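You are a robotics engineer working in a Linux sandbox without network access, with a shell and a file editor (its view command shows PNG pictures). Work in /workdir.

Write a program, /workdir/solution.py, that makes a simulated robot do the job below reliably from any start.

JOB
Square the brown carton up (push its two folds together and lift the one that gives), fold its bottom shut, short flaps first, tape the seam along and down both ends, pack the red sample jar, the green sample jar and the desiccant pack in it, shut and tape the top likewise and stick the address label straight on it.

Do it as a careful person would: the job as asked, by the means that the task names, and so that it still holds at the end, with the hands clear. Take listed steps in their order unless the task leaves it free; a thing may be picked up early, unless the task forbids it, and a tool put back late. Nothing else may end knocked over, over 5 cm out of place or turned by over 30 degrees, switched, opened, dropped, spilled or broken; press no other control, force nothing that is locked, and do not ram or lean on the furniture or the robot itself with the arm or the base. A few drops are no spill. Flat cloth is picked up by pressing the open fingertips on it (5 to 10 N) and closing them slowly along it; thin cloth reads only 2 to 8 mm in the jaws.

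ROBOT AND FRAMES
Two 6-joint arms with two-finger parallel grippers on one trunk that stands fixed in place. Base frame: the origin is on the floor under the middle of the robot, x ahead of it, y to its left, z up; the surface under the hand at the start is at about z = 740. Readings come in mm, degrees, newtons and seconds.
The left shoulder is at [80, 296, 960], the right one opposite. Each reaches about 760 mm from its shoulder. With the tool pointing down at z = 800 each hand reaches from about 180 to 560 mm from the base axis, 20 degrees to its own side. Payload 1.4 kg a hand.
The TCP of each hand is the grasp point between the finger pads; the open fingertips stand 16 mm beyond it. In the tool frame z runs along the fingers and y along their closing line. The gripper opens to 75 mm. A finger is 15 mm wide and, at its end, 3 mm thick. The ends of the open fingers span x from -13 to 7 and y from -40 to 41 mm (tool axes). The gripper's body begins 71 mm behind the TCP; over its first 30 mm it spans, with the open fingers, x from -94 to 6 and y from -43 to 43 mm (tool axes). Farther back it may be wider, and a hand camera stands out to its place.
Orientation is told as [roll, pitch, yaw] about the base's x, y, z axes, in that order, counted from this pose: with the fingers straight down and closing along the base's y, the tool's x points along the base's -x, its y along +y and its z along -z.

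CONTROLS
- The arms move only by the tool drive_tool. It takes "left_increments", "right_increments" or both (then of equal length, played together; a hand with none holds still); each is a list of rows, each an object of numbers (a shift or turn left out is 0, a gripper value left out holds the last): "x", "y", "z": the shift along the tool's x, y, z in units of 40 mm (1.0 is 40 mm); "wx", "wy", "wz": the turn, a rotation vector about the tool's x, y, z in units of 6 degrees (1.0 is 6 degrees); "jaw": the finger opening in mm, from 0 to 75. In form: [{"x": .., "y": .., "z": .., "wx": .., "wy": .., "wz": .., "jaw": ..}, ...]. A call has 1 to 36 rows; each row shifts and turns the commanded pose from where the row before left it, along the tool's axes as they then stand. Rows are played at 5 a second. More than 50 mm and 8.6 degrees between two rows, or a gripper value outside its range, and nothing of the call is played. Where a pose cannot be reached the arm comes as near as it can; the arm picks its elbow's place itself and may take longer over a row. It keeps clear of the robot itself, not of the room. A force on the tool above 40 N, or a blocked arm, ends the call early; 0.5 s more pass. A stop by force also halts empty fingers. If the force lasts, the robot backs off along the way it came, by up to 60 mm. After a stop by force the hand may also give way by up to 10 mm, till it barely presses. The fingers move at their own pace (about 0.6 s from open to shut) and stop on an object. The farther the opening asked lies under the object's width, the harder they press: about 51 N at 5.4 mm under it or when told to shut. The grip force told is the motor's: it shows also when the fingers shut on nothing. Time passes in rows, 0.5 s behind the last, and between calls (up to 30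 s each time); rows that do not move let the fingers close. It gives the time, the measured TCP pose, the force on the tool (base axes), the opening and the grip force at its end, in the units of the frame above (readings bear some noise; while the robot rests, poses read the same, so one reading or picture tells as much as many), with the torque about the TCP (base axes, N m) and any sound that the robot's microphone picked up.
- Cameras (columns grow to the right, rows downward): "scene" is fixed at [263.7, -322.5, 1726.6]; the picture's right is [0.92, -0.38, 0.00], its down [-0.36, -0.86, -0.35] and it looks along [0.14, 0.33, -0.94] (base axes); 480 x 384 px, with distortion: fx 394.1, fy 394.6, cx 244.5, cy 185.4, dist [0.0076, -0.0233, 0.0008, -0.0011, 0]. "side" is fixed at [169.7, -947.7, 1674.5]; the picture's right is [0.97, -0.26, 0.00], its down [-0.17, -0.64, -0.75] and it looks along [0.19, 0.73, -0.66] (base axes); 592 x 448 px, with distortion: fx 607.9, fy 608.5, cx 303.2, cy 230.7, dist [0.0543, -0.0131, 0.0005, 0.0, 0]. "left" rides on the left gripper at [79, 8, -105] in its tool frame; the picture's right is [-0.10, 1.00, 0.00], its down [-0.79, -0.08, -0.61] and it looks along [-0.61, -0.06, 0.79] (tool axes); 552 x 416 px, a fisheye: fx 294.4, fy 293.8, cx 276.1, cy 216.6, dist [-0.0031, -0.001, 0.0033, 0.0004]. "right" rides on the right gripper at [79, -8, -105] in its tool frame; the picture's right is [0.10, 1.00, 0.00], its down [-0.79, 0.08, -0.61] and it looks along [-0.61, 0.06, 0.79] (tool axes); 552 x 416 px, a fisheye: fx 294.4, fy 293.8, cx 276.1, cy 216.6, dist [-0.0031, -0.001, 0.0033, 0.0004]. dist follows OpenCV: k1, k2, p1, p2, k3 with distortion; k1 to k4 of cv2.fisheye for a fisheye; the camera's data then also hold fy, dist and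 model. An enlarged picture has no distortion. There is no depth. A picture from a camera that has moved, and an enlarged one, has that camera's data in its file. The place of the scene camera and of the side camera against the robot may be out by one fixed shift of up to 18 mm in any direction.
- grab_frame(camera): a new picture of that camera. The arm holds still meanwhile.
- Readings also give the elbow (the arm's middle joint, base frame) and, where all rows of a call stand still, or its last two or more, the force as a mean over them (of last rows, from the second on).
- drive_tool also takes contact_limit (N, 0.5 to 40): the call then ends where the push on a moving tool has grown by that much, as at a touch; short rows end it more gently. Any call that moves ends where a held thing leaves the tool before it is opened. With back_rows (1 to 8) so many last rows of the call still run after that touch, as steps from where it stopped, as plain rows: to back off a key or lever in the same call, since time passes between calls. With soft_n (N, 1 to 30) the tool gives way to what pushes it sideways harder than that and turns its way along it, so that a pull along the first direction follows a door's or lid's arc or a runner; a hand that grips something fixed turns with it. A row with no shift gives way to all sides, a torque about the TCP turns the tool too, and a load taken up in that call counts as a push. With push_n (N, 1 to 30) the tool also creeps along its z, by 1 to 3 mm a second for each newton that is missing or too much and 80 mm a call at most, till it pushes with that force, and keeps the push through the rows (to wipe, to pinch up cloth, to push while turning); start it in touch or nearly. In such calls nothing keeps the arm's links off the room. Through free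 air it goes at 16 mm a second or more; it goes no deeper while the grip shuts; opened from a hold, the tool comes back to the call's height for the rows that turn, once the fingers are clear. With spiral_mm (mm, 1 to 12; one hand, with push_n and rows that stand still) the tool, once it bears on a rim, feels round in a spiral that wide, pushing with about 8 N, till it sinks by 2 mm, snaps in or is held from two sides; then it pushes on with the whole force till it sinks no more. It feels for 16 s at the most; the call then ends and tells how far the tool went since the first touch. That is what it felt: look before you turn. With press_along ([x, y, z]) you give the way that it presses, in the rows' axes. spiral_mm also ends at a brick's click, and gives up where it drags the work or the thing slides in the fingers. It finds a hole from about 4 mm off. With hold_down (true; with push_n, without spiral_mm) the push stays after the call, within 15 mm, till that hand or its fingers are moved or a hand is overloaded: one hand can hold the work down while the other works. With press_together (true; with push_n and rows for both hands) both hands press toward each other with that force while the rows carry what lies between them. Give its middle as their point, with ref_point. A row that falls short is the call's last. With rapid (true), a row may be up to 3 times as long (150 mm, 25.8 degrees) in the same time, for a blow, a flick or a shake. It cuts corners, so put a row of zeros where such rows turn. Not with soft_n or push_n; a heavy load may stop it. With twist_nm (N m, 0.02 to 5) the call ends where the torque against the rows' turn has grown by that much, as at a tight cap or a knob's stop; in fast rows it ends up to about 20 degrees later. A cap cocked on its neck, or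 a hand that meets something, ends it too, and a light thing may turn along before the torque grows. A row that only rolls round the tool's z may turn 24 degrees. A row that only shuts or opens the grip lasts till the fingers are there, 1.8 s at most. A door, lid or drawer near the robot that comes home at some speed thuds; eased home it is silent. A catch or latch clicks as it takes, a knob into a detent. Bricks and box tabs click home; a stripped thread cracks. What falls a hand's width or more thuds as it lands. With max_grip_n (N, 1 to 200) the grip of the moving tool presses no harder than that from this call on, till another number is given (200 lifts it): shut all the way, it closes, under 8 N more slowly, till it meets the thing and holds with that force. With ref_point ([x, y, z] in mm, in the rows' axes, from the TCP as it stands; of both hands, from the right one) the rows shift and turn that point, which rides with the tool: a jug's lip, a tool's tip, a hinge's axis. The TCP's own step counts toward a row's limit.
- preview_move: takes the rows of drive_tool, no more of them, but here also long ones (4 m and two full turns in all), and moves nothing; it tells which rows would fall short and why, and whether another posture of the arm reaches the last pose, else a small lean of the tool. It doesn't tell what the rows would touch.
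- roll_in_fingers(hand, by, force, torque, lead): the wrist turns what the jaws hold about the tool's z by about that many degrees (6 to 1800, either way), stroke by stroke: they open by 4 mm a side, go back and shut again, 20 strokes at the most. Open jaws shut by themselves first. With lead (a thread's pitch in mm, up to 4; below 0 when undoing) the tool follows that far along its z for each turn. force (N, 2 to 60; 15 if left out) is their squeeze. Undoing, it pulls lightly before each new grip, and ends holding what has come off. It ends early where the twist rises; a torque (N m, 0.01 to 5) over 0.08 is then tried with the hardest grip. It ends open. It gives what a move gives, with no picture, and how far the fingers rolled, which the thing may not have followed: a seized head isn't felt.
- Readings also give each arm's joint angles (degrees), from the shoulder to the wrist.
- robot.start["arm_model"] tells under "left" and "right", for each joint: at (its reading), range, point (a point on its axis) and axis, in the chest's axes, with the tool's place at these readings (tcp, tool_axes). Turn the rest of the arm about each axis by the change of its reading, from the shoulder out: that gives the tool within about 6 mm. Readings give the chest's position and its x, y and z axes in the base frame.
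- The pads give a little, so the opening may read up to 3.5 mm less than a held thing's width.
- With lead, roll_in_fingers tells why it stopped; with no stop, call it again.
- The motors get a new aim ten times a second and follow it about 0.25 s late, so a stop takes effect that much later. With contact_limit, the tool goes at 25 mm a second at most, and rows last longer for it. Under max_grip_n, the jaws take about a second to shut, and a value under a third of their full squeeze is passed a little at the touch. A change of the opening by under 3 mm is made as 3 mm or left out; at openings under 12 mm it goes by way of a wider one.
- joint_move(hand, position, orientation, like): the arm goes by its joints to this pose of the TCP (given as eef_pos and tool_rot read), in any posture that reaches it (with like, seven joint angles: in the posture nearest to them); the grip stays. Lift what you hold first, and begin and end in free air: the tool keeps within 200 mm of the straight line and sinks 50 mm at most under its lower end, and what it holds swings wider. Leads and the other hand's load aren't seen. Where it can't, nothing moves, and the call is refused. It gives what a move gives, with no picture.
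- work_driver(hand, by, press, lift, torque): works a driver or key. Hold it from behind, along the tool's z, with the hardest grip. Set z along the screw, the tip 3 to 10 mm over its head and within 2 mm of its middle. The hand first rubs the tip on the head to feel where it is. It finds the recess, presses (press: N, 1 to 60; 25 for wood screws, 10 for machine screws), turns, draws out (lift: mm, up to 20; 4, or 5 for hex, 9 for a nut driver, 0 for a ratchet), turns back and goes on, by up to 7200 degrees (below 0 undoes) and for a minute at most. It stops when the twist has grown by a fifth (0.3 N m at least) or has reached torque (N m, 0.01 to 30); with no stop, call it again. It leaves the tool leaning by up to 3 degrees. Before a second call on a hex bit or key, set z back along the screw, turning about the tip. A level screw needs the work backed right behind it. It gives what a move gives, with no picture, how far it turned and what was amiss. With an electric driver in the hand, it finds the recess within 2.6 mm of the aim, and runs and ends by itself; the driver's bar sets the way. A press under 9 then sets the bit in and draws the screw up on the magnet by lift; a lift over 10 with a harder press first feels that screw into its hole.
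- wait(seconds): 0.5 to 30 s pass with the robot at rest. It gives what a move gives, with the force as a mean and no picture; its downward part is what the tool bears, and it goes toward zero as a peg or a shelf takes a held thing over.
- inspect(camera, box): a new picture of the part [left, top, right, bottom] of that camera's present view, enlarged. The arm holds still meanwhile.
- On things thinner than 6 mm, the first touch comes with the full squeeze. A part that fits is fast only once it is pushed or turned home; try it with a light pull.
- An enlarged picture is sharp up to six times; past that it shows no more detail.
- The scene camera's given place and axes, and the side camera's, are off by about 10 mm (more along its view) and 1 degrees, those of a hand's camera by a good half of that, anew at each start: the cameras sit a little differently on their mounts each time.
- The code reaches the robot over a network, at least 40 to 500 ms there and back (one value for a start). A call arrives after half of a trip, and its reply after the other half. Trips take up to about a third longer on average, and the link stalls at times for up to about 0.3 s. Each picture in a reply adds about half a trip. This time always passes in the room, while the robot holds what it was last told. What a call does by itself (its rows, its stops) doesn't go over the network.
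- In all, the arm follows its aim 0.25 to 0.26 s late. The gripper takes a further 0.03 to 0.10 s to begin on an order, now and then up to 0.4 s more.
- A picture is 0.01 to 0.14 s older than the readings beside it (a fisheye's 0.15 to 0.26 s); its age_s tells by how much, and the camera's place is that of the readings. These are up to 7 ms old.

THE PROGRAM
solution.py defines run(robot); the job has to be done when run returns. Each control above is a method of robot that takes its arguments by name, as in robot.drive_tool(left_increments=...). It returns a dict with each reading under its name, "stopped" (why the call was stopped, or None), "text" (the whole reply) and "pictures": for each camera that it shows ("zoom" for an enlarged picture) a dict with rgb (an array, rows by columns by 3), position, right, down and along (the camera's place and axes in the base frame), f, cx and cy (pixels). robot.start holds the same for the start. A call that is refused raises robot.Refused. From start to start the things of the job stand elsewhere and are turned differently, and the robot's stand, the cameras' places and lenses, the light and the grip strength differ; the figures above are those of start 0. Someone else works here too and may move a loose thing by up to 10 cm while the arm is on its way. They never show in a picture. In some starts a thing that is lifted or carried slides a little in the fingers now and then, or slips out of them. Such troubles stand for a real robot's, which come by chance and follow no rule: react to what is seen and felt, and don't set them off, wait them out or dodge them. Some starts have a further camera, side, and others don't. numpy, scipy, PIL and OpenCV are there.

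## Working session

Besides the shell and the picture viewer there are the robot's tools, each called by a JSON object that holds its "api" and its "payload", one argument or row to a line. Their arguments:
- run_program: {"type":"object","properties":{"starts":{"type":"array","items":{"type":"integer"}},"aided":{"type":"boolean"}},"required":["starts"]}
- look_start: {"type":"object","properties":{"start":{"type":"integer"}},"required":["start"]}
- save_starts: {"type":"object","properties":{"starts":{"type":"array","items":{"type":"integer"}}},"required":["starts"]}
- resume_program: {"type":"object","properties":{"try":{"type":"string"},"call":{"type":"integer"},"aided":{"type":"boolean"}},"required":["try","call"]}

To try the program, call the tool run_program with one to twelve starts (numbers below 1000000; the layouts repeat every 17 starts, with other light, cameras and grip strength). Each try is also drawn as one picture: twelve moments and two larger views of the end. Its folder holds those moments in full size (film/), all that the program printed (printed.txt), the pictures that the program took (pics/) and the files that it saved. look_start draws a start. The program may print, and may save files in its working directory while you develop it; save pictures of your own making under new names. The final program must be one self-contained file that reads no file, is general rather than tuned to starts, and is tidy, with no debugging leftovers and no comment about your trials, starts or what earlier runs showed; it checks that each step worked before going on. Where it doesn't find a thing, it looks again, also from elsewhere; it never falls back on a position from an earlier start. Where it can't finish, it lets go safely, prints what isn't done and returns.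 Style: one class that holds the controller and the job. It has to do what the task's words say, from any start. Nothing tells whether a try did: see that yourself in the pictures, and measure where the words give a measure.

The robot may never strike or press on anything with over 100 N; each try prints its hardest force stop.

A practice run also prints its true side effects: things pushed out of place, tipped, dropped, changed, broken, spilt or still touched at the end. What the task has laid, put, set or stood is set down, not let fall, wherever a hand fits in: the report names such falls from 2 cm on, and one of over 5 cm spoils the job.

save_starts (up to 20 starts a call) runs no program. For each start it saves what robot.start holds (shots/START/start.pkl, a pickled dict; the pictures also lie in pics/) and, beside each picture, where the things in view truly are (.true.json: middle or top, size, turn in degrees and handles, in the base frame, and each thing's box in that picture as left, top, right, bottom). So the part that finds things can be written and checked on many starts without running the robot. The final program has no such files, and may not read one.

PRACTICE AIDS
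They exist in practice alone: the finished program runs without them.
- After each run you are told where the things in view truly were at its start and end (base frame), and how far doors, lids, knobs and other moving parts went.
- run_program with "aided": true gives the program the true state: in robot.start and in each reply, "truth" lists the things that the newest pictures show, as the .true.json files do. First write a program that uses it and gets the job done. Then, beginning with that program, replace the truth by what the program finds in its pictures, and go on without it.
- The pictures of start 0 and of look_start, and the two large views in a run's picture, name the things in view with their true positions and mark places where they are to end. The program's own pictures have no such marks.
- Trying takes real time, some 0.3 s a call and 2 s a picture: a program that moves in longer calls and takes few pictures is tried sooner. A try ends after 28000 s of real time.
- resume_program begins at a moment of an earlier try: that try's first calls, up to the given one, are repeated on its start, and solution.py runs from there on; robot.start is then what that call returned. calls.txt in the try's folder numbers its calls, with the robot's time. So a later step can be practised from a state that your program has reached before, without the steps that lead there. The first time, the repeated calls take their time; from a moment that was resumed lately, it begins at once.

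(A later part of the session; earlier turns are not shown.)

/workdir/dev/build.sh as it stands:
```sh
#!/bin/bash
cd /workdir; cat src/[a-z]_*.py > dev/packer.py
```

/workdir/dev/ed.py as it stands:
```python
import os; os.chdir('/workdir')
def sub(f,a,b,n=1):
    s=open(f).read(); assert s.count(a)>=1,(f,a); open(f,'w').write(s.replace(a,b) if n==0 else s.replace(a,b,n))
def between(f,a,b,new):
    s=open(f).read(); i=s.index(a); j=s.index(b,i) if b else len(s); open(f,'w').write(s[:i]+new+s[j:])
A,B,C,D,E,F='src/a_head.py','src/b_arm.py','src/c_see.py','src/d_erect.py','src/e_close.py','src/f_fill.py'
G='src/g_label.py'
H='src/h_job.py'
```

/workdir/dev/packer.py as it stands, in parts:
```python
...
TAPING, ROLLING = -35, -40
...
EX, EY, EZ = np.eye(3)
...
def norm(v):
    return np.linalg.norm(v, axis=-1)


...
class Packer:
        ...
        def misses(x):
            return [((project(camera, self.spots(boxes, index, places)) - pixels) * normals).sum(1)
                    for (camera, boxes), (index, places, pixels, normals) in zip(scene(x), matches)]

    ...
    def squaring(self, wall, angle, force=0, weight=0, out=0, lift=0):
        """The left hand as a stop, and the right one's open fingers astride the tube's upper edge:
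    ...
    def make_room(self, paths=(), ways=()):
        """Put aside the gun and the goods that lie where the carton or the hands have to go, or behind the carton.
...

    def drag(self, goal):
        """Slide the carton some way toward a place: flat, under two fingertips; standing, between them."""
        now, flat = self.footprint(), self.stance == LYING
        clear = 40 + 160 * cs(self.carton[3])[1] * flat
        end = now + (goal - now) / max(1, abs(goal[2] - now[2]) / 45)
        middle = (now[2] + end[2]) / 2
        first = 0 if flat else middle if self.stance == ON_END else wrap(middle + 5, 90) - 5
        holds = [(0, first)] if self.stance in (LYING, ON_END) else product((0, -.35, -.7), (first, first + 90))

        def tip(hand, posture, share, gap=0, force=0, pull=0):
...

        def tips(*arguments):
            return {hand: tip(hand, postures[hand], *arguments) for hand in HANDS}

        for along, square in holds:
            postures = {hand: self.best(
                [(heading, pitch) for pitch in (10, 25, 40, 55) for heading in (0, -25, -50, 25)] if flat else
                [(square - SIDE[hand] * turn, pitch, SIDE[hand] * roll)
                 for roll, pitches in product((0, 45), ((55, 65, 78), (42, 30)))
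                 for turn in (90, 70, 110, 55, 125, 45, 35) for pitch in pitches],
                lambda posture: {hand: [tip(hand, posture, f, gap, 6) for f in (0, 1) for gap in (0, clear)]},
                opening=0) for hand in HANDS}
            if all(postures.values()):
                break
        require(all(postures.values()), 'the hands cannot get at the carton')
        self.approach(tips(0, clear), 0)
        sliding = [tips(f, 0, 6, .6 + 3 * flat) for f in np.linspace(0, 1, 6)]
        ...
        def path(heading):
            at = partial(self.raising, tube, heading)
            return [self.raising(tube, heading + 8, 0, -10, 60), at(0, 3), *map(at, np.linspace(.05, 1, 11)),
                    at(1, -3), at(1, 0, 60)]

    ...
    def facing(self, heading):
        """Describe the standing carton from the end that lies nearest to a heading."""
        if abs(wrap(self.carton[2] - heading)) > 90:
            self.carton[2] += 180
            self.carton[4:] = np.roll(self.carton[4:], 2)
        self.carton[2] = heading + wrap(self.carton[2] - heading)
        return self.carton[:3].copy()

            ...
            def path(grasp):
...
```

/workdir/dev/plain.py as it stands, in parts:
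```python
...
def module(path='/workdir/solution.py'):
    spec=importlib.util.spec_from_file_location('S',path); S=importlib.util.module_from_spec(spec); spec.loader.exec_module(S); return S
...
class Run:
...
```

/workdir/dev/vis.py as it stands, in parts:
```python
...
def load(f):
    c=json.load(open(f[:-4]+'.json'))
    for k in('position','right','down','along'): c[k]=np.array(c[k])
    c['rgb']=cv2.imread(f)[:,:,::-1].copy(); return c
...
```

```bash
cd /workdir; for s in 112_start127 112_start134 112_start135 110_start124 110_start118; do echo == $s; grep -n -i "stop\|block" runs/$s/calls.txt | cut -c1-260 | head; wc -l runs/$s/calls.txt; done; head -5 runs/112_start127/calls.txt | cut -c1-300; ls runs/112_start127
```

```text
== 112_start127
540 runs/112_start127/calls.txt
== 112_start134
548 runs/112_start134/calls.txt
== 112_start135
514 runs/112_start135/calls.txt
== 110_start124
523 runs/110_start124/calls.txt
== 110_start118
505 runs/110_start118/calls.txt
1 3.9 s drive_tool
2 4.7 s joint_move
3 8.2 s drive_tool
4 9.1 s joint_move
5 9.2 s grab_frame
calls.txt
film
film.png
pics
printed.txt
solution.py
```

```bash
cd /workdir; sed -n 285,300p src/b_arm.py; grep -n "anchor(" src/*.py; for s in 112_start127 112_start134 112_start135 110_start124 110_start118 112_start129; do echo == $s; awk '{c=substr($4,1,1); if($4=="joint_move")c="J"; if(c=="g")c="."; if(c=="i")c="z"; printf "%s", c; if(NR%100==0)printf "\n"} END{print ""}' runs/$s/calls.txt; done
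```

```text
    def anchor(self, hand):
        """Make the robot's own commanded pose equal to ours."""
        position, axes = forward(hand, self.command[hand])[:2]
        angles = Rotation.from_matrix(axes @ DOWN).as_euler('xyz', degrees=True)
        self.reading = self.robot.joint_move(hand=hand, position=position.tolist(), orientation=angles.tolist(),
                                             like=np.insert(self.command[hand], 2, 0).tolist())
src/b_arm.py:285:    def anchor(self, hand):
src/c_see.py:379:            self.anchor(hand)
src/h_job.py:63:            self.anchor(hand)
== 112_start127
dJdJ.d.d.d.d.d.d.d.d.dd.d.d.d.d.d.d.d.zzd.dz..d.d.dddddddddd..ddddz..d.dd.dddddddddd..dddddddJJz..dd
..dddddddddz..dd..ddddddddddddz..d.dddddddz..dd..dddddz..dd..dddddddddddz..d.dddddddddz..dd..ddddz..
d.d.dddddddd.d.ddd.dd.dd.ddddddddddddddddddddddddddz..d.dz..dd..dddddddz..dd..dddddddz..d.d.dddddddd
z..d.dd.ddddddddz..d.d.ddddddddz..d.ddddddz..d.d.ddddddddz..d.dd.ddddddddz..dd..ddddz..dd..ddddddddd
ddz..d.dddddddddz..dd..ddddz..d.d.ddd.dd.dd.ddddddddddddddddddddddddddz..d.dz..d.dd..ddddz..ddddddzd
dddddddz..zdddddddddz..d.d.dddddddd.dz..
== 112_start134
dJdJ.d.d.d.d.d.d.d.d.dd.d.d.d.d.d.d.d.zzd.dz..d.dd.dddddddddd..ddddz..dd..dddddddJJz..d.d.dddddddddd
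..dddddddddz..dd..ddddddddddddz..d.dddddddz..dd..dddddz..dd..dddddddddddz..d.dddddddddz..dd..ddddz..
d.d.dddddddd.d.ddd.dd.dd.ddddddddddddddddddddddddddz..d.dz..dd..dddddddz..dd..dddddddz..d.dd.ddddddd
dz..d.d.ddddddddz..d.ddddddz..d.dd.ddddddddz..d.ddddddz..d.ddd.dz..d.d.ddddddddd.dd.ddddddddz..dd..d
dddz..dd..dddddddddddz..d.dddddddddz..dd..ddddz..d.d.ddd.dd.dd.ddddddddddddddddddddddddddz..d.dz..d.
ddddddzddddddddz..zdddddddddz..d.d.dddddddd.dz..
== 112_start135
dJdJ.d.d.d.d.d.d.d.d.d.d.d.d.d.d.d.d.zzd.dz..d.d.dddddddddd..ddddddJJz..d.d.ddddddddd.dd.dddddddddd.
.dddddddddz..dd..ddddddddddddz..d.dddddddz..dd..dddddz..dd..dddddddddddz..d.dddddddddz..dd..ddddz..d
.d.dddddddd.d.ddd.dd.dd.ddddddddddddddddddddddddddz..d.dz..dd..dddddddz..dd..dddddddz..d.dd.dddddddd
z..d.d.ddddddddz..d.ddddddz..d.dd.ddddddddz..d.dd.ddddddddz..dd..ddddz..dd..dddddddddddz..d.dddddddd
dz..dd..ddddz..d.d.ddd.dd.dd.ddddddddddddddddddddddddddz..d.dz..d.ddddddzddddddddz..zdddddddddz..d.d
.dddddddd.dz..
== 110_start124
dJdJ.d.d.d.d.d.d.d.d.d.d.d.d.d.d.d.d.zzd.dz..d.dd.dddddddddd..ddddz..dd..ddddz..dd..dddddddJJz..dd..
ddddz..dd..dddddddddz..dd..ddddddddddddz..d.dddddddz..dd..dddddz..dd..dddddddddddz..d.dddddddddz..dd
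..ddddz..d.d.dddddddd.d.ddd.dd.dd.ddddddddddddddddddddddddddz..d.dz..dd..dddddddz..dd..dddddddz..d.d
.ddddddddz..d.dd.ddddddddz..d.d.ddddddddz..d.ddddddz..d.dd.ddddddddz..dd..ddddz..dd..dddddddddddz..d
.dddddddddz..dd..ddddz..d.d.ddd.dd.dd.ddddddddddddddddddddddddddz..d.dz..d.ddddddzddddddddz..zdddddd
dddz..d.d.dddddddd.dz..
== 110_start118
dJdJ.d.d.d.d.d.d.d.d.d.d.d.d.d.d.d.d.zzd.dz..d.d.dddddddddd..ddddddJJz..dd..dddddddddz..dd..dddddddd
ddddz..d.dddddddz..dd..dddddz..dd..dddddddddddz..d.dddddddddz..dd..ddddz..d.d.dddddddd.d.ddd.dd.dd.d
dddddddddddddddddddddddddz..d.dz..dd..dddddddz..dd..dddddddz..d.dd.ddddddddz..d.d.ddddddddz..d.dd.dd
ddddddz..d.ddddddz..d.dd.ddddddddz..d.dd.ddddddddz..dd..ddddz..dd..dddddddddddz..d.dddddddddz..dd..d
dddz..d.d.ddd.dd.dd.ddddddddddddddddddddddddddz..d.dz..d.ddddddzddddddddz..zdddddddddz..d.d.dddddddd
.dz..
== 112_start129
dJdJ.d.d.d.d.d.d.d.d.d.d.d.d.d.d.d.d.zzd.dz..d.d.dddddddd.dd.d.dddddddd.ddd..ddddz..dd..dddddddddz..
dd..ddddddddddddz..d.dddddddz..dd..dddddz..dd..dddddddddddz..d.dddddddddz..dd..ddddz..d.d.ddd.dd.dd.
ddddddddddddddddddddddddddz..d.dz..dd..dddddddz..dd..dddddddz..d.dd.ddddddddz..d.d.ddddddddz..d.dd.d
dddddddz..d.ddddddz..d.d.ddddddddz..d.dd.ddddddddz..dd..ddddz..dd..dddddddddddz..d.dddddddddz..dd..d
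dddz..d.d.ddd.dd.ddd.ddddddddddddddddddddddddddz..d.dz..d.ddddddzddddddddz..zdddddddddz..d.d.ddddddd
d.dz..
```

```bash
cd /workdir; sed -n 189,262p src/d_erect.py; for s in 112_start127:84:96 112_start134:72:84 110_start124:80:92 112_start135:58:70; do IFS=: read r a b <<<$s; echo == $r; sed -n ${a},${b}p runs/$r/calls.txt | tr '\n' ';'; echo; done
```

```text
    def lock_tube(self):
        """Press the tube square and fold in a short bottom flap, which keeps it so."""
        shear, aimed = self.carton[3], 90
        span = (231, 234.5, 237)[self.tries[LYING, 'lock_tube'] % 3]
        wall = moved(self.carton, 0, 80 * cs(shear)[0])
        self.approach(self.squaring(wall, shear, out=38, lift=50), {LEFT: 0, RIGHT: 75})
        self.move(self.squaring(wall, shear, out=32), hold=1)
        self.move(both(self.squaring(wall, shear, out=15), self.squaring(wall, shear, 3)), step=4)
        rising = [self.squaring(wall, angle, 3.2 / cs(angle)[1]) for angle in np.linspace(shear, aimed, 8)]
        self.move(both(*rising), step=8)
        for _ in range(4):
            self.move(self.squaring(wall, aimed, 3, 3), step=6, turn=3, hold=1)
            fold, edge = ((self.point(hand, at) - spot(wall, (0, 0, 0))) @ rz(wall[2])
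                          for hand, at in ((LEFT, TIP), (RIGHT, OUTER)))
            short = (fold[1] - edge[1] - span) / 2.4
            if not 1 < abs(short) < 10:
                break
            aimed += np.clip(short, -5, 5)
        require(abs(short) < 2.5, 'the tube does not get square')
        self.move(self.squaring(wall, aimed, 3, 23), step=6, turn=3, hold=1)
        wall, aimed = moved(wall, 0, fold[1] - 121), aimed - (fold[1] - 121) / 2.4
        self.rival = self.stance, self.carton.copy()
        self.expect(wall, 90)
        self.move({LEFT: [self.folds(wall, 0, 0, lift, out)[LEFT] for lift, out in ((12, 15), (70, 40))]})
        self.transit(LEFT, self.locking(wall, 0, off=25))
        folding = [self.locking(wall, angle, min(5, 2 + angle / 5)) for angle in range(0, 106, 5)]
        self.move({LEFT: folding}, step=8, hold=2)
        self.expect(moved(wall, 0, -10), 85, (0, 55 if self.miss(LEFT) < 17 else 30, 0, 0))
        self.move({LEFT: [self.locking(wall, 80), self.locking(wall, 45), self.locking(wall, 0, off=25)]}, step=20)
        self.move({RIGHT: [self.squaring(wall, aimed, weight=.1)[RIGHT], self.squaring(wall, 84)[RIGHT],
                           self.squaring(wall, 80, out=25, lift=60)[RIGHT]]}, step=12)

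    def open_flat(self):
        """Open the flat carton, or first slide it to where that can be done."""
        flat = self.choose_flat()
        if norm(flat - self.footprint()) > 0:
            places = self.plan_slide(flat)
            self.make_room(self.plan_opening(flat), places)
            self.drag(places[1])
        else:
            self.make_room(self.plan_opening(flat), [flat, flat])
            self.open_tube()

    def stand_up(self):
        """Take the tube by its upper flap and stand it on end, bottom up."""
        tube = self.carton.copy()

        def path(heading):
            at = partial(self.raising, tube, heading)
            return [self.raising(tube, heading + 8, 0, -10, 60), at(0, 3), *map(at, np.linspace(.05, 1, 11)),
                    at(1, -3), at(1, 0, 60)]

        path = path(self.choose((-65, -72, -68, -58, -80), lambda heading: {LEFT: path(heading)}))
        self.approach({LEFT: path[0]}, 50)
        self.move({LEFT: path[1]})
        self.pinch_card(LEFT)
        self.rival, self.stance = (LYING, tube), INVERTED
        self.expect(self.standing(tube), 180 - tube[3], tube[[6, 5, 4, 7]])
        self.move({LEFT: path[2:-2]}, turn=5)
        self.move({LEFT: path[-2]}, step=6)
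        self.grip(LEFT, 45)
        self.move({LEFT: path[-1]})
== 112_start127
84 191.3 s drive_tool;85 191.5 s grab_frame;86 191.8 s grab_frame;87 195.3 s drive_tool;88 198.0 s drive_tool;89 199.1 s drive_tool;90 203.4 s drive_tool;91 207.7 s drive_tool;92 211.6 s drive_tool;93 214.3 s drive_tool;94 215.2 s joint_move;95 216.1 s joint_move;96 216.2 s inspect;
== 112_start134
72 173.4 s drive_tool;73 173.7 s grab_frame;74 174.3 s grab_frame;75 178.2 s drive_tool;76 181.5 s drive_tool;77 182.9 s drive_tool;78 187.4 s drive_tool;79 191.9 s drive_tool;80 196.2 s drive_tool;81 199.4 s drive_tool;82 200.5 s joint_move;83 201.7 s joint_move;84 202.1 s inspect;
== 110_start124
80 176.1 s grab_frame;81 181.5 s drive_tool;82 185.2 s drive_tool;83 185.4 s grab_frame;84 185.6 s grab_frame;85 189.2 s drive_tool;86 192.1 s drive_tool;87 193.2 s drive_tool;88 197.5 s drive_tool;89 201.8 s drive_tool;90 205.7 s drive_tool;91 208.4 s drive_tool;92 209.3 s joint_move;
== 112_start135
58 110.1 s drive_tool;59 113.8 s drive_tool;60 113.8 s grab_frame;61 114.0 s grab_frame;62 119.9 s drive_tool;63 120.9 s drive_tool;64 125.1 s drive_tool;65 129.3 s drive_tool;66 132.9 s drive_tool;67 136.8 s drive_tool;68 137.6 s joint_move;69 138.4 s joint_move;70 138.5 s inspect;
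```

```bash
cd /workdir; sed -n 1,256p src/b_arm.py
```

```text
class Packer:
    """The arm controller, the vision and the job."""

    def __init__(self, robot):
        self.robot = robot
        self.reading = robot.start
        self.given = {name: {k: v for k, v in picture.items() if k != 'rgb'} | {'size': picture['rgb'].shape[1::-1]}
                      for name, picture in robot.start['pictures'].items()}
        self.offset = {hand: np.zeros(6) for hand in HANDS}
        self.base = {hand: (SHOULDER[hand], np.eye(3)) for hand in HANDS}
        self.mount = {name: np.zeros(6) for name in (*HANDS, 'scene')}
        self.jaw = {hand: robot.start[hand + '_grip_width'] for hand in HANDS}
        self.load = {hand: np.zeros((0, 3)) for hand in HANDS}
        self.things = {'anything': box((500, 0, TABLE), 0, (400, 700, 80)),
                       'wall': box((400, 700, 1000), 0, (600, 130, 600))}
        self.place, self.held, self.fallen, self.grasp, self.gun_home = {}, None, False, None, None
        self.stance, self.carton, self.rival, self.doubted = LYING, None, None, np.zeros(3)
        self.near_edge, self.stations, self.slack = None, {}, None
        self.strength, self.packed, self.stroked, self.taped, self.labelled = 25, [], False, set(), None
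        self.tries = Counter()
        self.cameras, self.clouds = [], {}
        self.random = np.random.default_rng(0)
        self.command, self.target = {}, {}
        self.resync()

    # ---- readings and motion

    def joints(self, hand):
        return np.delete(vec(*self.reading[hand + '_joint angles']), 2)

    def pose(self, hand, q=None):
        """Where the tool truly stands at these joint readings, or now."""
        if q is None:
            q = self.joints(hand) + FLEX * (self.joints(hand) - self.command[hand])
        q = q + self.offset[hand]
        position, axes = forward(hand, q + yielding(hand, q)[0])[:2]
        origin, tilt = self.base[hand]
        return origin + tilt @ (position - SHOULDER[hand]), tilt @ axes

    def point(self, hand, at=TIP):
        position, axes = self.pose(hand)
        return position + axes @ at

    def width(self, hand):
        return self.reading[hand + '_grip_width']

    def miss(self, hand):
        """How far the fingertips are from their waypoint."""
        return norm(self.point(hand) - self.target[hand][0] - self.target[hand][1] @ TIP)

    def resync(self, hands=HANDS):
        """After a stop the commanded pose is the measured one."""
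        for hand in hands:
            self.command[hand] = self.joints(hand)
            self.target[hand] = (*self.pose(hand), np.zeros(6))

    def solve(self, hand, waypoint):
        """Joint command for a waypoint, and its margin to the arm's limits."""
        position, axes, wrench = waypoint
        origin, tilt = self.base[hand]
        q, spare = inverse(hand, SHOULDER[hand] + (position - origin) @ tilt, tilt.T @ axes)
        sag, give = yielding(hand, q, wrench)
        q = q - sag - self.offset[hand]
        both = np.array([q, q + give])
        return q + give, min((both - JOINT_LOW).min(), (JOINT_HIGH - both).min(), both[:, 2].min() - 20, spare)

    def drive(self, **arguments):
        self.reading = self.robot.drive_tool(**arguments)
        halted = [hand for hand in HANDS
                  if self.reading['stopped'] or hand + ' hand out of reach' in self.reading['text']]
        if halted:
            self.resync(halted)
            raise RuntimeError(self.reading['stopped'] or 'a move fell short')

    def play(self, paths, jaw=None):
        """Play equally long lists of joint commands."""
        jaw = jaw if isinstance(jaw, dict) else dict.fromkeys(paths, jaw)
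        for first in range(0, len(next(iter(paths.values()))), 36):
            arguments = {}
            for hand, path in paths.items():
                poses = [forward(hand, q)[:2] for q in (self.command[hand], *path[first:first + 36])]
                rows = [dict(zip(('x', 'y', 'z', 'wx', 'wy', 'wz'),
                                 np.r_[(b[0] - a[0]) @ a[1] / 40, rotvec(a[1].T @ b[1]) / 6].tolist()))
                        for a, b in zip(poses, poses[1:])]
                if jaw.get(hand) is not None:
                    self.jaw[hand] = rows[0]['jaw'] = float(jaw[hand])
                arguments[hand + '_increments'] = rows
                self.command[hand] = path[first:first + 36][-1]
            self.drive(**arguments)

    @staticmethod
    def rows_between(hand, q0, q1, step, turn):
        a, b = forward(hand, q0), forward(hand, q1)
        return max(norm(b[0] - a[0]) / step, norm(rotvec(a[1].T @ b[1])) / turn)

    def rows_along(self, hand, a, b, step, turn):
        commanded = self.rows_between(hand, self.solve(hand, a)[0], self.solve(hand, b)[0], 2 * step, 6)
        return max(norm(b[0] - a[0]) / step, norm(rotvec(a[1].T @ b[1])) / turn, commanded)

    def move(self, paths, step=15, turn=6, hold=0, jaw=None):
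        """Take the hands together through their waypoints along straight lines."""
        paths = {hand: path if isinstance(path, list) else [path] for hand, path in paths.items()}
        commands = {hand: [] for hand in paths}
        for leg in zip(*paths.values()):
            ends = {hand: (self.target[hand], end) for hand, end in zip(paths, leg)}
            count = 1 + int(max(self.rows_along(hand, a, b, step, turn) for hand, (a, b) in ends.items()))
            for hand, (a, b) in ends.items():
                swing = rotvec(a[1].T @ b[1])
                for f in np.arange(1, count + 1) / count:
                    q, margin = self.solve(hand, (a[0] + (b[0] - a[0]) * f, a[1] @ turned(swing * f),
                                                  a[2] + (b[2] - a[2]) * f))
                    if margin < 0:
                        self.resync_targets()
                        raise RuntimeError(f'the {hand} hand cannot reach {b[0].round()}')
                    commands[hand].append(q)
                self.target[hand] = b
        self.play({hand: path + path[-1:] * hold for hand, path in commands.items()}, jaw)

    def resync_targets(self):
        for hand in HANDS:
            self.target[hand] = (*self.pose(hand, self.command[hand]), np.zeros(6))

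    def grip(self, hand, opening, **options):
        self.jaw[hand] = opening
        self.drive(**{hand + '_increments': [{'jaw': float(opening)}] * 2}, **options)

    def release(self, hand, opening):
        self.load[hand], self.held = np.zeros((0, 3)), None
        self.grip(hand, opening, max_grip_n=200)

    def pinch_card(self, hand):
        self.grip(hand, 0)
        require(1.5 < self.width(hand) < 8, 'the flap is not in the fingers')

    # ---- clearance and routes

    def cloud(self, opening):
        """Points on the hand's surface, in the tool frame."""
        opening = 5 * round(opening / 5)
        if opening not in self.clouds:
            points = []
            for z in (16, 6, -6, -18, -32, -45, -58):
                heel = np.interp(-z, [-16, 8, 27, 38, 45], [-8, -33, -57, -79, -100])
                half = opening / 2 + np.interp(-z, [-16, 4, 25, 60], [3, 7, 25, 25])
                points += [(x, y, z) for x in np.linspace(heel, 2, 2 + int(-heel / 22))
                           for y in {half, -half, opening / 2, -opening / 2}]
            points += [(x, y, z) for x in np.linspace(-94, 6, 6) for y in np.linspace(-48, 48, 5) for z in (-71, -101)]
            points += [(33 * cs(a)[0] - 44, 33 * cs(a)[1], z) for z in (-120, -145, -170) for a in range(0, 360, 45)]
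            points += [(x, y, z) for x in (65, 95) for y in (-22, 22) for z in (-95, -125)]
            points += [(79 - 100 * f, 0, -115 - 20 * f) for f in np.linspace(0, 1, 6)]
            self.clouds[opening] = np.array(points)
        return self.clouds[opening]

    def body(self, hand, waypoint=None, q=None, opening=None):
        """Points on the hand, on its load and along the arm, and the hand's clearance to the robot."""
        if q is None:
            q = self.joints(hand) if waypoint is None else self.solve(hand, (*waypoint[:2], np.zeros(6)))[0]
        shape = self.cloud(self.jaw[hand] if opening is None else opening)
        (position, axes), read = self.pose(hand, q), forward(hand, q)
        places = forward(hand, q + self.offset[hand])[2]
        cloud, load = (position + points @ axes.T for points in (shape, self.load[hand]))
        arm = [places[k] + (places[k + 1] - places[k]) * i / n for k, n in ((1, 5), (2, 6), (3, 2)) for i in range(n)]
        points = np.r_[cloud, load]
        own = min(off_line(points, places[0] - 100 * EZ, places[0]) - 65, off_line(points, *places[1:3]) - 45,
                  distance(read[0] + shape @ read[1].T, PLATFORM).min() - 4)
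        return cloud, load, np.array([*arm, places[4]]), own

    @staticmethod
    def apart(a, b):
        """Clearance between two bodies, less the margins that the robot itself insists on."""
        parts = product(zip(a, (7, -5, 66)), zip(b, (7, -5, 66)))
        return min(cdist(u, v).min(initial=np.inf) - r - s for (u, r), (v, s) in parts)

    @staticmethod
    def gaps(body, things):
        """Clearance of a body to the table, to the robot itself and to each thing."""
        points, radii = np.r_[body[:3]], np.repeat([0, 0, BALL], [len(part) for part in body[:3]])
        gaps = [(distance(points, thing) - radii).min() for thing in (STAND, *things)]
        return vec((points[:, 2] - radii).min() - TABLE, min(body[3], gaps[0]), *gaps[1:])

    def route(self, hand, goal, margin):
        """Joint waypoints of a free path, or None; near its ends it may be as tight as they are."""
        other = joined(self.body(OTHER[hand], q=q)[:3] for q in (None, self.command[OTHER[hand]]))
        start, weight = self.command[hand], vec(8, 8, 6, 4, 3, 2)

        def length(a, b):
            return norm((b - a) * weight)

        def gaps(q):
            body = self.body(hand, q=q)
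            return np.r_[self.gaps(body, self.things.values()), self.apart(body, other)]

        def free(q):
            lengths = length(q, vec(start, goal))
            if lengths.min() > 25 and ((q < JOINT_LOW + 2).any() or (q > JOINT_HIGH - 2).any() or q[2] < 20):
                return False
            return (gaps(q) >= np.minimum(margin, (ends - 3 + .1 * lengths[:, None]).min(0))).all()

        def clear(a, b):
            count = int(length(a, b) / 20) + 1
            return all(free(a + (b - a) * (i + 1) / count) for i in self.random.permutation(count))

        def shortened(path):
            skip = next(k for k in range(len(path) - 1, 0, -1) if k == 1 or clear(path[0], path[k]))
            return [path[0], path[-1]] if skip == len(path) - 1 else [path[0], *shortened(path[skip:])]

        ends = np.array([gaps(start), gaps(goal)])
        if clear(start, goal):
            return [start, goal]
        trees, found = ([[start]], [[goal]]), []
        for k in range(1200):
            spread = self.random.uniform(15, 75 + k / 6) / weight
            lure = start + (goal - start) * self.random.random() + self.random.normal(size=6) * spread
            branch = min(trees[k % 2], key=lambda path: length(path[-1], lure))
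            q = branch[-1] + (lure - branch[-1]) * min(1, self.random.uniform(40, 400) / length(branch[-1], lure))
            if free(q) and clear(branch[-1], q):
                trees[k % 2].append([*branch, q])
                other_end = min(trees[1 - k % 2], key=lambda path: length(path[-1], q))
                if clear(q, other_end[-1]):
                    found.append(shortened([*branch, q, *other_end[::-1]][::1 - k % 2 * 2]))
            if len(found) > 5 or found and k > 150:
                return min(found, key=lambda path: sum(map(length, path, path[1:])))

    def transit(self, hand, waypoint, jaw=None, step=40):
        """Go through free air to a waypoint."""
        goal, margin = self.solve(hand, waypoint)
        if margin < 0:
            raise RuntimeError(f'the {hand} hand cannot reach {waypoint[0].round()}')
        if jaw is not None:
            self.jaw[hand] = max(jaw, self.jaw[hand])
        path, commands = self.route(hand, goal, 25) or self.route(hand, goal, 14) or self.route(hand, goal, 6), []
        require(path, f'no free way for the {hand} hand')
        for a, b in zip(path, path[1:]):
            line = np.linspace(a, b, 13)
            count = 1 + int(12 * max(self.rows_between(hand, u, v, step, 8) for u, v in zip(line, line[1:])))
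            commands += [*np.linspace(a, b, count + 1)[1:], b]
        self.target[hand] = waypoint
        self.play({hand: commands}, jaw)

    def room(self, paths, without=('carton',), opening=None, enough=-np.inf, beside=()):
        """The least reach margin, in degrees, or half clearance along the hands' waypoints."""
        least = min(self.solve(hand, waypoint)[1] for hand, path in paths.items() for waypoint in path)
        things = [*beside, *(boxes for name, boxes in self.things.items() if name not in without)]
        idle = [self.body(hand, q=PARKED[hand], opening=75) for hand in HANDS if hand not in paths]
        for moment in zip(*paths.values()):
            if least < enough:
                break
            bodies = [self.body(hand, waypoint, opening=opening) for hand, waypoint in zip(paths, moment)]
            for body in bodies:
                gaps = self.gaps(body, things)
                least = min(least, gaps[1:].min() / 2, gaps[0] + 18)
            least = min(least, self.apart(*bodies, *idle) / 2 - 15 * len(idle))
        return least
```

```bash
cd /workdir; cat dev/plain.py; cat dev/hz.py; cat dev/stub.sh; cat dev/final.sh; ls runs/112_start128/*.pkl; ls shots | tr '\n' ' '
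```

```text
"rebuild the calibrated state of a plain (single-file) run from its pictures"
import sys,os,glob,json,pickle,warnings,importlib.util,cv2,numpy as np
warnings.simplefilter('ignore')
def module(path='/workdir/solution.py'):
    spec=importlib.util.spec_from_file_location('S',path); S=importlib.util.module_from_spec(spec); spec.loader.exec_module(S); return S
class R: pass
class Run:
    def __init__(r,S,run):
        r.S,r.run=S,run; s=int(run.split('start')[1]); rob=R(); rob.start=st=pickle.load(open(f'/workdir/shots/{s}/start.pkl','rb'))
        r.g=g=S.Packer(rob); r.files={int(os.path.basename(f).split('_')[0]):f for f in glob.glob(f'/workdir/runs/{run}/pics/*.png') if '/000_' not in f}
        r.names={n:os.path.basename(f).split('_')[1][:-4] for n,f in sorted(r.files.items())}; r.m={}
        for h in S.HANDS:
            p,A=S.forward(h,g.joints(h))[:2]; c=st['pictures'][h]; r.m[h]=(A.T@(S.vec(*c['position'])-p),A.T@np.c_[c['right'],c['down'],c['along']])
        f=f'/workdir/runs/{run}/cal.pkl'
        if os.path.exists(f): g.__dict__.update(pickle.load(open(f,'rb'))); return
        ns=list(r.names); k=ns.index(next(n for n in ns if r.names[n]=='zoom')); place=g.search_flat(g.view(r.raw(ns[0]))); g.note_placard(place)
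        P=[r.raw(n) for n in ns[1:k+1]]; place,sh=g.adjust(P,place)
        if g.wrong_way_round(map(g.view,P),place): place,sh=g.adjust(P,S.vec(*place[:2],S.wrap(place[2]+180)))
        g.carton=np.r_[place,2,np.zeros(4)]; g.near_edge=g.find_edge(map(g.view,P))
        for n in ns[k+1:k+6]:
            p=g.find('label',r.pic(n))
            if p is not None: g.note('label',p); break
        del g.things['anything']
        pickle.dump({k:getattr(g,k) for k in('offset','mount','base','carton','near_edge','things','place')},open(f,'wb'))
    def raw(r,n):
        S=r.S; f=r.files[n]; d=json.load(open(f[:-4]+'.json')); d['rgb']=cv2.imread(f)[...,::-1].copy(); h=r.names[n]; q=None
        if h in S.HANDS:
            A=np.c_[d['right'],d['down'],d['along']]@np.linalg.inv(r.m[h][1]); u,_,v=np.linalg.svd(A); A=u@v; q=S.inverse(h,S.vec(*d['position'])-A@r.m[h][0],A)[0]
        return r.g.develop(d,h if h in S.HANDS else 'scene',q)
    def pic(r,n): return r.g.view(r.raw(n))
"practice harness around packer.Packer: logs, saved states, truth"
import pickle, builtins, copy, sys, traceback, time, os, warnings
import numpy as np
from packer import *
warnings.simplefilter('ignore'); np.set_printoptions(precision=1,suppress=True,linewidth=220)
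def log(*a):
    with open('log.txt','a') as f: builtins.print(*a,file=f)
class Halt(BaseException): pass
def shot(run,n):
    n,p,t=pickle.load(open(f'/workdir/runs/{run}/shot_{n}.pkl','rb')); p['rgb']=cv2.imdecode(p.pop('png'),1); return Packer.develop(p,p['name'],p['joints'])
class Link:
    def __init__(s,robot): s.r=robot; s.start=robot.start; s.Refused=robot.Refused; s.n=0; s.truth={}; s.seen=[]; s.absorb(robot.start); s.t=0
    def absorb(s,r):
        if r.get('truth'): s.seen=[t['name'] for t in r['truth']]; s.truth.update({t['name'].replace('brown carton ','').replace('brown ',''):t|{'n':s.n} for t in r['truth']})
    def __getattr__(s,k):
        def f(**a):
            r=getattr(s.r,k)(**a); s.n+=1; s.absorb(r); s.t=r.get('time_s',s.t); x=r.get('text','')
            if 'out of reach' in x: log(f'#{s.n} SHORT',' | '.join(l for l in x.split('\n') if 'out of reach' in l)[:400])
            if r.get('stopped'): log(f'#{s.n} STOP',r['stopped'][:150])
            for w in('sound','heard','microphone'):
                if w in x.lower(): log(f'#{s.n} SOUND',[l for l in x.split('\n') if w in l.lower()][0][:120]); break
            return r
        return f
class Dev(Packer):
    def __init__(g,robot): super().__init__(Link(robot)); g.shots=[]; g.slack=27
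    def mark(g,name,quiet=False):
        d={k:v for k,v in g.__dict__.items() if k not in('robot','shots','clouds','loud','cameras','until','most')}; d['held']=d['held'] and (*d['held'][:2],None); d['reading']={k:v for k,v in g.reading.items() if k!='pictures'}
        pickle.dump((d,g.robot.n,g.robot.truth),open(f'at_{name}.pkl','wb')); quiet or log(f'== {name} call {g.robot.n} t={g.robot.t}')
    def resume(g,run,name):
        d,g.robot.n,g.robot.truth=pickle.load(open(f'/workdir/runs/{run}/at_{name}.pkl','rb')); g.__dict__.update(d); old=g.__dict__.pop('shut',None)
        if old is not None:
            g.taped={INVERTED}|({UPRIGHT} if name=='tape2' else set()); g.tries[UPRIGHT,'press_long']=1; g.gun_home=vec(347,-570,10)
            if name=='tape2': g.expect(flaps=[90]*4)
        if type(g.robot.r).__name__=='Fake': g.robot.r.adopt(g)
    def parked(g,n):
        g.command=dict(PARKED); g.resync_targets(); g.robot.n=n; g.reading=g.robot.start
    def shoot(g,*a,**k):
        p=super().shoot(*a,**k); pickle.dump((g.robot.n,{k:v for k,v in p.items() if k not in('light','warm','hues','evidence','rgb')}|{'png':cv2.imencode('.png',p['rgb'])[1]},copy.deepcopy(g.robot.truth)),open(f'shot_{g.robot.n}.pkl','wb')); return p
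    def T(g,n): return g.robot.truth.get(n)
    def mine(g,x):
        "a true place in the program's frame"
        true,pl=g.gauge; return moved(pl,*((vec(*x[:2],TABLE)-spot(true,(0,0,0)))@rz(true[2]))[:2],x[2]-true[2])
    def calibrate(g):
        super().calibrate(); t=g.T('carton')
        if t: g.gauge=moved((*t['centre'][:2],t['yaw']),80,0,90),g.carton[:3].copy(); log('gauge',g.gauge[1]-g.gauge[0])
    def angs(g,tag='',fresh=True):
        if not g.robot.truth: return
        if fresh: g.robot.grab_frame(camera='scene')
        o=[''.join(w[0] for w in n.split())+'='+str(round(t['now'])) for n,t in sorted(g.robot.truth.items()) if 'now' in t and t['n']>=g.robot.n-2*(not fresh) and n not in('back wall','left wall') and (abs(t['now'])>3.5)]
        a,b,c=g.T('left wall'),g.T('right wall'),g.T('carton'); m=''
        if a and b and hasattr(g,'gauge'): m=(vec(*a['centre'])+b['centre'])/2; m=f"{g.mine((*m[:2],c['yaw']))} z={m[2]:.0f} tilt={c['tilt']}"+'?'*(min(a['n'],b['n'],c['n'])<g.robot.n-2)
        log(f'#{g.robot.n}',tag,*o,m)
    def locate(g,*a,**k):
        try: super().locate(*a,**k)
        finally: g.angs(f'seen {g.carton.round().astype(int)} |',False); g.mark(str(g.robot.n),True)
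    def measure(g,cams):
        pickle.dump((g.stance,g.carton.copy(),g.rival),open(f'prior_{g.robot.n}.pkl','wb')); super().measure(cams)
    def peek(g,cam='side',at=None,r=220):
        if type(g.robot.r).__name__=='Fake': return
        if cam in HANDS or at is None: g.robot.grab_frame(camera=cam); return
        cam=cam if cam in g.given else 'scene'; g.mount.setdefault(cam,np.zeros(6)); Packer.shoot(g,cam,vec(*at),r)
    def st(g,h,tag=''):
        p,R=g.pose(h); t=g.target[h]; log(f"#{g.robot.n} {tag} {h[0]} tip={g.point(h)} e={p-t[0]} er={rotvec(R@t[1].T)} F={vec(*g.reading[h+'_ft_force'])} w={g.width(h)}")
    def steps(g,*names):
        try:
            for n in names:
                if callable(n): n(g); g.mark(n.__name__)
                else: getattr(g,n.split(':')[0].rstrip('2'))(*n.split(':')[1:]); g.mark(n.replace(':','_'))
        except Exception as e: log('FAILED',repr(e),[f'{f.name}:{f.lineno}' for f in traceback.extract_tb(e.__traceback__)[1:]],'\n  ',traceback.extract_tb(e.__traceback__)[-1 if type(e)!=RuntimeError else max(-2,-len(traceback.extract_tb(e.__traceback__)))].line); g.mark('failed')
    until=None; most=99; troubles=0
    def next_step(g):
        s=super().next_step(); n=s.__name__ if s else 'done'; log(f'#{g.robot.n} t={g.robot.t:.0f} -> {n}')
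        if g.until and g.until(g,n): raise Halt
        return s
    def go(g):
        import packer
        def pr(*a):
            e=sys.exc_info()[1]
            if e is None: return log(*a)
            log(f'#{g.robot.n} TROUBLE',str(e)[:140],' '.join(f'{f.name}:{f.lineno}' for f in traceback.extract_tb(e.__traceback__)[1:] if 'hz.py' not in f.filename)); g.troubles+=1; g.mark(f'trouble{g.robot.n}',True); g.snap()
            if g.troubles>g.most: raise Halt
        packer.print=pr
        try: g.work()
        except Halt: log('halted')
        except Exception as e: log('CRASH',repr(e),[f'{f.name}:{f.lineno}' for f in traceback.extract_tb(e.__traceback__)[1:]])
        g.mark('end')
    def snap(g):
        if type(g.robot.r).__name__=='Fake': return
        g.peek('side',spot(g.carton,(0,0,100)) if g.carton is not None else None,330); g.angs('snap',False)
        for h in HANDS: g.st(h)
    def see_label(g,*a):
        p=super().see_label(*a); log('   label seen',p); return p
    def inspect_tape(g):
        import packer; a=packer.sample
        def f(im,px):
            v=a(im,px)
            if v.shape[1:]==(4,): log('   tape',(v@(-1,1,1,-1)*50).round().astype(int))
            return v
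        packer.sample=f
        try: super().inspect_tape()
        finally: packer.sample=a
    loud=False
    def lock_tube(g):
        a=g.loud; g.loud=a or 2
        try: super().lock_tube()
        finally: g.loud=a
    def move(g,paths,**k):
        try: super().move(paths,**k)
        finally:
            if g.loud:
                f=sys._getframe(1); g.angs(f'{f.f_code.co_name}:{f.f_lineno}',g.loud>1) if g.loud>1 else 0
                for h in paths: g.st(h,f'{f.f_code.co_name}:{f.f_lineno}')
                if g.loud>2: g.peek('side',spot(g.carton,(0,0,HINGE.get(g.stance,60))),getattr(g,'pr',230))
    def probe(g,at=None):
        if type(g.robot.r).__name__=='Fake': return
        f=sys._getframe(1); g.peek('side',spot(g.carton,(0,0,HINGE[g.stance]+40)) if at is None else at,getattr(g,'pr',230)); t=g.T('address label'); t and t['n']>=g.robot.n and len(g.taped)==2 and log('  label',g.mine((*t['centre'][:2],t['yaw'])),t['centre'][2],t.get('tilt'),t.get('size')); g.angs(f'probe {f.f_code.co_name}:{f.f_lineno}',False)
        for h in HANDS:
            if norm(g.command[h]-PARKED[h])>1: g.st(h)
        if g.grasp is not None and len(g.load[RIGHT]):
            at=(ROLLER-g.grasp[0])@g.grasp[1]; o=spot(g.carton,(0,0,HINGE[g.stance]+CARD)); C=rz(g.carton[2]); mine=[(g.point(RIGHT,(p-g.grasp[0])@g.grasp[1])-o)@C for p in(ROLLER,vec(93.5,18.2,0),vec(0,0,0))]
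            log('   roller,centre,handle',*mine,'z axis',g.pose(RIGHT)[1]@g.grasp[1].T@EZ@C)
            t,a,b,c=g.T('blue tape gun'),g.T('left wall'),g.T('right wall'),g.T('carton')
            if t and t['n']>=g.robot.n-1:
                m=(vec(*a['centre'])+b['centre'])/2; m[2]=o[2]; C=rz(-35+wrap(c['yaw']+35,180))
                log('   TRUE centre,handle',*[(vec(*x)-m)@C for x in(t['centre'],*t.get('handles',[]))],'tilt',t['tilt'],'yaw',t['yaw'],c['yaw'])
    def sight_gun(g,lifted):
        a=g.grasp
        try: super().sight_gun(lifted)
        finally: log('   sight',lifted,g.grasp[0],rotvec(g.grasp[1]@REVERSED[1].T),'was',a[0],rotvec(a[1]@REVERSED[1].T))
#!/bin/bash
# stub.sh RUN MARK ['python statements before go']
cat > /workdir/solution.py <<X
import sys; sys.path.insert(0,'/workdir/dev')
from hz import *
def run(robot):
    g=Dev(robot)
    $( [ "$1" != - ] && echo "g.resume('$1','$2')" )
    $3
    g.go()
X
cd /workdir; bash dev/build.sh
#!/bin/bash
cd /workdir; cat src/[a-z]_*.py > solution.py; bash dev/build.sh; python3 -m py_compile solution.py && wc solution.py
runs/112_start128/at_drag.pkl
runs/112_start128/cal.pkl
0 1 10 11 115 116 117 118 119 12 120 121 122 123 124 125 126 127 128 13 134 135 14 15 16 2 3 4 5 6 7 8 9 
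```

```bash
cd /workdir; ls -t dev | head -12; python3 - <<'E'
import pickle
d,n,t=pickle.load(open('/workdir/runs/112_start128/at_drag.pkl','rb'))
print(n,{k:(v if len(str(v))<200 else '...') for k,v in d.items()})
E
grep -n "def locate" -B2 -A40 src/c_see.py; grep -n "def measure" -A50 src/c_see.py
```

```text
stub_drag.py
__pycache__
packer.py
goods.py
ends.py
solution_111.py
evpack.py
src_110
plain.py
solution_110.py
solution_107.py
final.sh
241 {'given': '...', 'offset': '...', 'base': '...', 'mount': '...', 'load': {'left': array([], shape=(0, 3), dtype=float64), 'right': array([], shape=(0, 3), dtype=float64)}, 'things': '...', 'place': {'label': array([582.5,  88. ,  16. ]), 'red': array([361.5, 181. ,   0. ]), 'green': array([447.5, 187. ,   0. ]), 'gun': array([ 400., -570.,   20.])}, 'held': None, 'fallen': False, 'grasp': None, 'gun_home': None, 'stance': 'inverted', 'carton': array([ 426.66325502, -109.95092159,  -32.23035495,   92.84418172,
         55.68711892,   88.0299223 ,   54.2798713 ,   88.        ]), 'rival': None, 'doubted': array([0., 0., 0.]), 'near_edge': np.float64(278.0), 'stations': {90: array([ 455., -230.,   90.]), -35: array([ 455., -130.,  -35.]), -40: array([ 540., -150.,  -40.])}, 'slack': 17, 'strength': 25, 'packed': [], 'stroked': False, 'taped': set(), 'labelled': None, 'tries': Counter({('inverted', 'press_long'): 1}), 'random': Generator(PCG64) at 0x7F874B650BA0, 'command': {'left': array([-25.,  -4., 106.,  66.,  34., -79.]), 'right': array([-33., -39., 104.,  70.,  36.,  61.])}, 'target': '...'}
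278-        self.rival = None
279-
280:    def locate(self):
281-        """Look at the carton with the scene camera and both hands, and at what has been moved round it."""
282-        self.park()
283-        pictures = [self.shoot('scene', spot(self.carton, (0, 0, 80)), 310), *map(self.shoot, HANDS)]
284-        self.cameras = [self.view(picture) for picture in pictures]
285-        self.measure(self.cameras)
286-        for name in ('gun', *GOODS):
287-            seen = self.find(name, self.cameras[0], self.place[name]) if name in self.things else None
288-            if seen is not None and norm((seen - self.place[name])[:2]) > 28:
289-                self.note(name, seen)
290-
291-    def glance(self, *hands):
292-        """Make sure, from the waiting hands, that the carton has not been moved; a full look overrules this."""
293-        if norm(self.carton[:3] - self.doubted) > 4:
294-            cameras = [self.view(self.shoot(hand)) for hand in hands]
295-            found = self.hunt(cameras, self.carton)
296-            gain = self.cover(cameras, found) - 1.04 * self.cover(cameras, self.carton)
297-            if norm((found - self.carton)[:3] * (1, 1, 2)) > 19 and gain > 0:
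298-                self.doubted = self.carton[:3].copy()
299-                self.expect(found[:3])
300-                raise RuntimeError('the carton has been moved')
301-
302-    def search_flat(self, camera):
303-        """Rough place of the flat carton."""
304-        parts = [('card', 2, 0, 0, 130, 195), ('card', -1, 0, 0, 150, 215)]
305-        place, score = self.match([camera], (480, -150), (380, 480), TABLE + 8, parts, range(-90, 90, 5), 4)
306-        require(score > .5, 'the flat carton is not in view')
307-        return self.track(lambda x: [(camera, self.boards(x))], place, (20, 20, 5), (12, 6, 3))[0]
308-
309-    @staticmethod
310-    def wrong_way_round(cameras, place):
311-        """The dark slots between the flat carton's upper flaps belong to the left of its middle."""
312-        lines = spot(place, [[[(x, side + y, 8) for y in (-10, 0, 10)] for side in (35, -35)]
313-                             for x in (-120, -100, -80, 80, 100, 120)])
314-        darkness = [sample(camera['light'], project(camera, lines)) @ (1, -2, 1) for camera in cameras]
315-        return np.nansum(np.array(darkness) @ (1, -1)) < 0
316-
317-    def vantage_points(self, hand, place, count):
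318-        """Widely differing postures from which a hand's camera sees the flat carton."""
319-        centre, found = vec(*place[:2], TABLE), []
320-        other = self.body(OTHER[hand])
254:    def measure(self, cameras):
255-        """Fit the carton's stance, place, shear and flaps to some pictures."""
256-        guesses = []
257-        for self.stance, state in filter(None, (self.rival, (self.stance, self.carton))):
258-            state = self.hunt(cameras[:1], state)
259-            guesses.append((self.cover(cameras, state), self.stance, state))
260-        _, self.stance, self.carton = max(guesses, key=lambda guess: guess[0])
261-        self.rival = next((guess[1:] for guess in guesses if guess[2] is not self.carton), None)
262-        flaps = self.carton[4:]
263-        body = climb(lambda x: self.cover(cameras, np.r_[x, flaps]), self.carton[:4], (12, 12, 6, 24), 4)[0]
264-
265-        def scene(x):
266-            boards = self.boards(x[:8])
267-            return [(camera | {'axes': camera['axes'] @ turned([*slip, 0])}, boards)
268-                    for camera, slip in zip(cameras, x[8:].reshape(3, 2))]
269-
270-        x, sigma = np.r_[body, flaps], [8, 8, 4, 5] + [.01 if self.shut() else 3] * 4 + [.03, .03] + [.15] * 4
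271-        for reaches in ((10, 6, 3), (5, 3)):
272-            x = self.track(scene, np.r_[x[:8], np.zeros(6)], sigma, reaches)[0]
273-            if self.stance != LYING and not self.shut():
274-                x[:8] = self.fit_flaps([camera for camera, boards in scene(x)], x[:8], np.arange(-20, 121, 2.5))
275-        x, shares = self.track(scene, x, sigma, (3,))
276-        require(shares.max() > .4 and shares.mean() > .3, 'the carton is not seen as expected')
277-        self.expect(x[:3], x[3], flaps if self.shut() else x[4:8])
278-        self.rival = None
279-
280-    def locate(self):
281-        """Look at the carton with the scene camera and both hands, and at what has been moved round it."""
282-        self.park()
283-        pictures = [self.shoot('scene', spot(self.carton, (0, 0, 80)), 310), *map(self.shoot, HANDS)]
284-        self.cameras = [self.view(picture) for picture in pictures]
285-        self.measure(self.cameras)
286-        for name in ('gun', *GOODS):
287-            seen = self.find(name, self.cameras[0], self.place[name]) if name in self.things else None
288-            if seen is not None and norm((seen - self.place[name])[:2]) > 28:
289-                self.note(name, seen)
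290-
291-    def glance(self, *hands):
292-        """Make sure, from the waiting hands, that the carton has not been moved; a full look overrules this."""
293-        if norm(self.carton[:3] - self.doubted) > 4:
294-            cameras = [self.view(self.shoot(hand)) for hand in hands]
295-            found = self.hunt(cameras, self.carton)
296-            gain = self.cover(cameras, found) - 1.04 * self.cover(cameras, self.carton)
297-            if norm((found - self.carton)[:3] * (1, 1, 2)) > 19 and gain > 0:
298-                self.doubted = self.carton[:3].copy()
299-                self.expect(found[:3])
300-                raise RuntimeError('the carton has been moved')
301-
302-    def search_flat(self, camera):
303-        """Rough place of the flat carton."""
304-        parts = [('card', 2, 0, 0, 130, 195), ('card', -1, 0, 0, 150, 215)]
```

```bash
cd /workdir; cp -r src dev/src_111; python3 - <<'E'
import sys; sys.path.insert(0,'/workdir/dev')
from ed import *
sub(D,'''    def drag(self, goal):
        """Slide the carton some way toward a place: flat, under two fingertips; standing, between them."""''',
'''    def drag(self, goal, level=False):
        """Slide the carton some way toward a place: flat, under two fingertips; standing, between them.
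        Level hands need more room, but their tips grip the walls better."""''')
sub(D,'product((0, 45), ((55, 65, 78), (42, 30)))','product((0, 45), ((78, 65, 55) if level else (55, 65, 78), (42, 30)))')
sub(E,'''        for _ in range(4):
            now, goal = self.facing(heading), self.stations[heading] - shift * EY
            near = norm((now - goal) * (.7, 1, 2.5)) < self.slack + slack
            if near and now[0] > self.near_edge + 85 * (heading == TAPING):
                return
            self.make_room()
            if self.carton[[4, 6]].min() > 22:
                self.drag(goal)
''','''        misses = []
        for _ in range(5):
            now, goal = self.facing(heading), self.stations[heading] - shift * EY
            misses.append(norm((now - goal) * (.7, 1, 2.5)))
            if misses[-1] < self.slack + slack and now[0] > self.near_edge + 85 * (heading == TAPING):
                return
            self.make_room()
            if self.carton[[4, 6]].min() > 22:
                self.drag(goal, level=(np.diff(misses) > -10).any())
''')
sub(D,'self.squaring(wall, shear, 3)), step=4)','self.squaring(wall, shear, 3)), step=2.5)')
E
bash dev/build.sh; awk 'length>120' src/*.py; cat dev/build.sh
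python3 - <<'E'
import sys,pickle; sys.path.insert(0,'/workdir/dev')
from plain import *
S=module('/workdir/dev/packer.py')
for run,call in (('112_start127',78),('112_start134',66),('110_start124',75)):
    r=Run(S,run); g=r.g
    ns=[n for n in r.names if r.names[n]=='zoom']; print(run,ns[:8],g.carton.round())
    print([(n,r.names[n]) for n in r.names if 55<n<100])
E
```

```text
#!/bin/bash
cd /workdir; cat src/[a-z]_*.py > dev/packer.py
112_start127 [49, 50, 56, 86, 121, 140, 162, 176] [ 403. -170.   18.    2.    0.    0.    0.    0.]
[(56, 'zoom'), (57, 'left'), (58, 'right'), (61, 'left'), (63, 'left'), (78, 'left'), (79, 'right'), (86, 'zoom'), (87, 'left'), (88, 'right'), (90, 'left'), (94, 'right')]
112_start134 [49, 50, 56, 89, 108, 141, 164, 177] [ 463. -168.   34.    2.    0.    0.    0.    0.]
[(56, 'zoom'), (57, 'left'), (59, 'right'), (62, 'left'), (66, 'right'), (81, 'left'), (82, 'right'), (89, 'zoom'), (90, 'left'), (91, 'right'), (95, 'left'), (96, 'right')]
110_start124 [48, 49, 55, 87, 100, 119, 132, 151] [ 459. -198.    0.    2.    0.    0.    0.    0.]
[(56, 'left'), (57, 'right'), (60, 'left'), (64, 'right'), (79, 'left'), (80, 'right'), (87, 'zoom'), (88, 'left'), (89, 'right'), (93, 'left'), (94, 'right')]
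```

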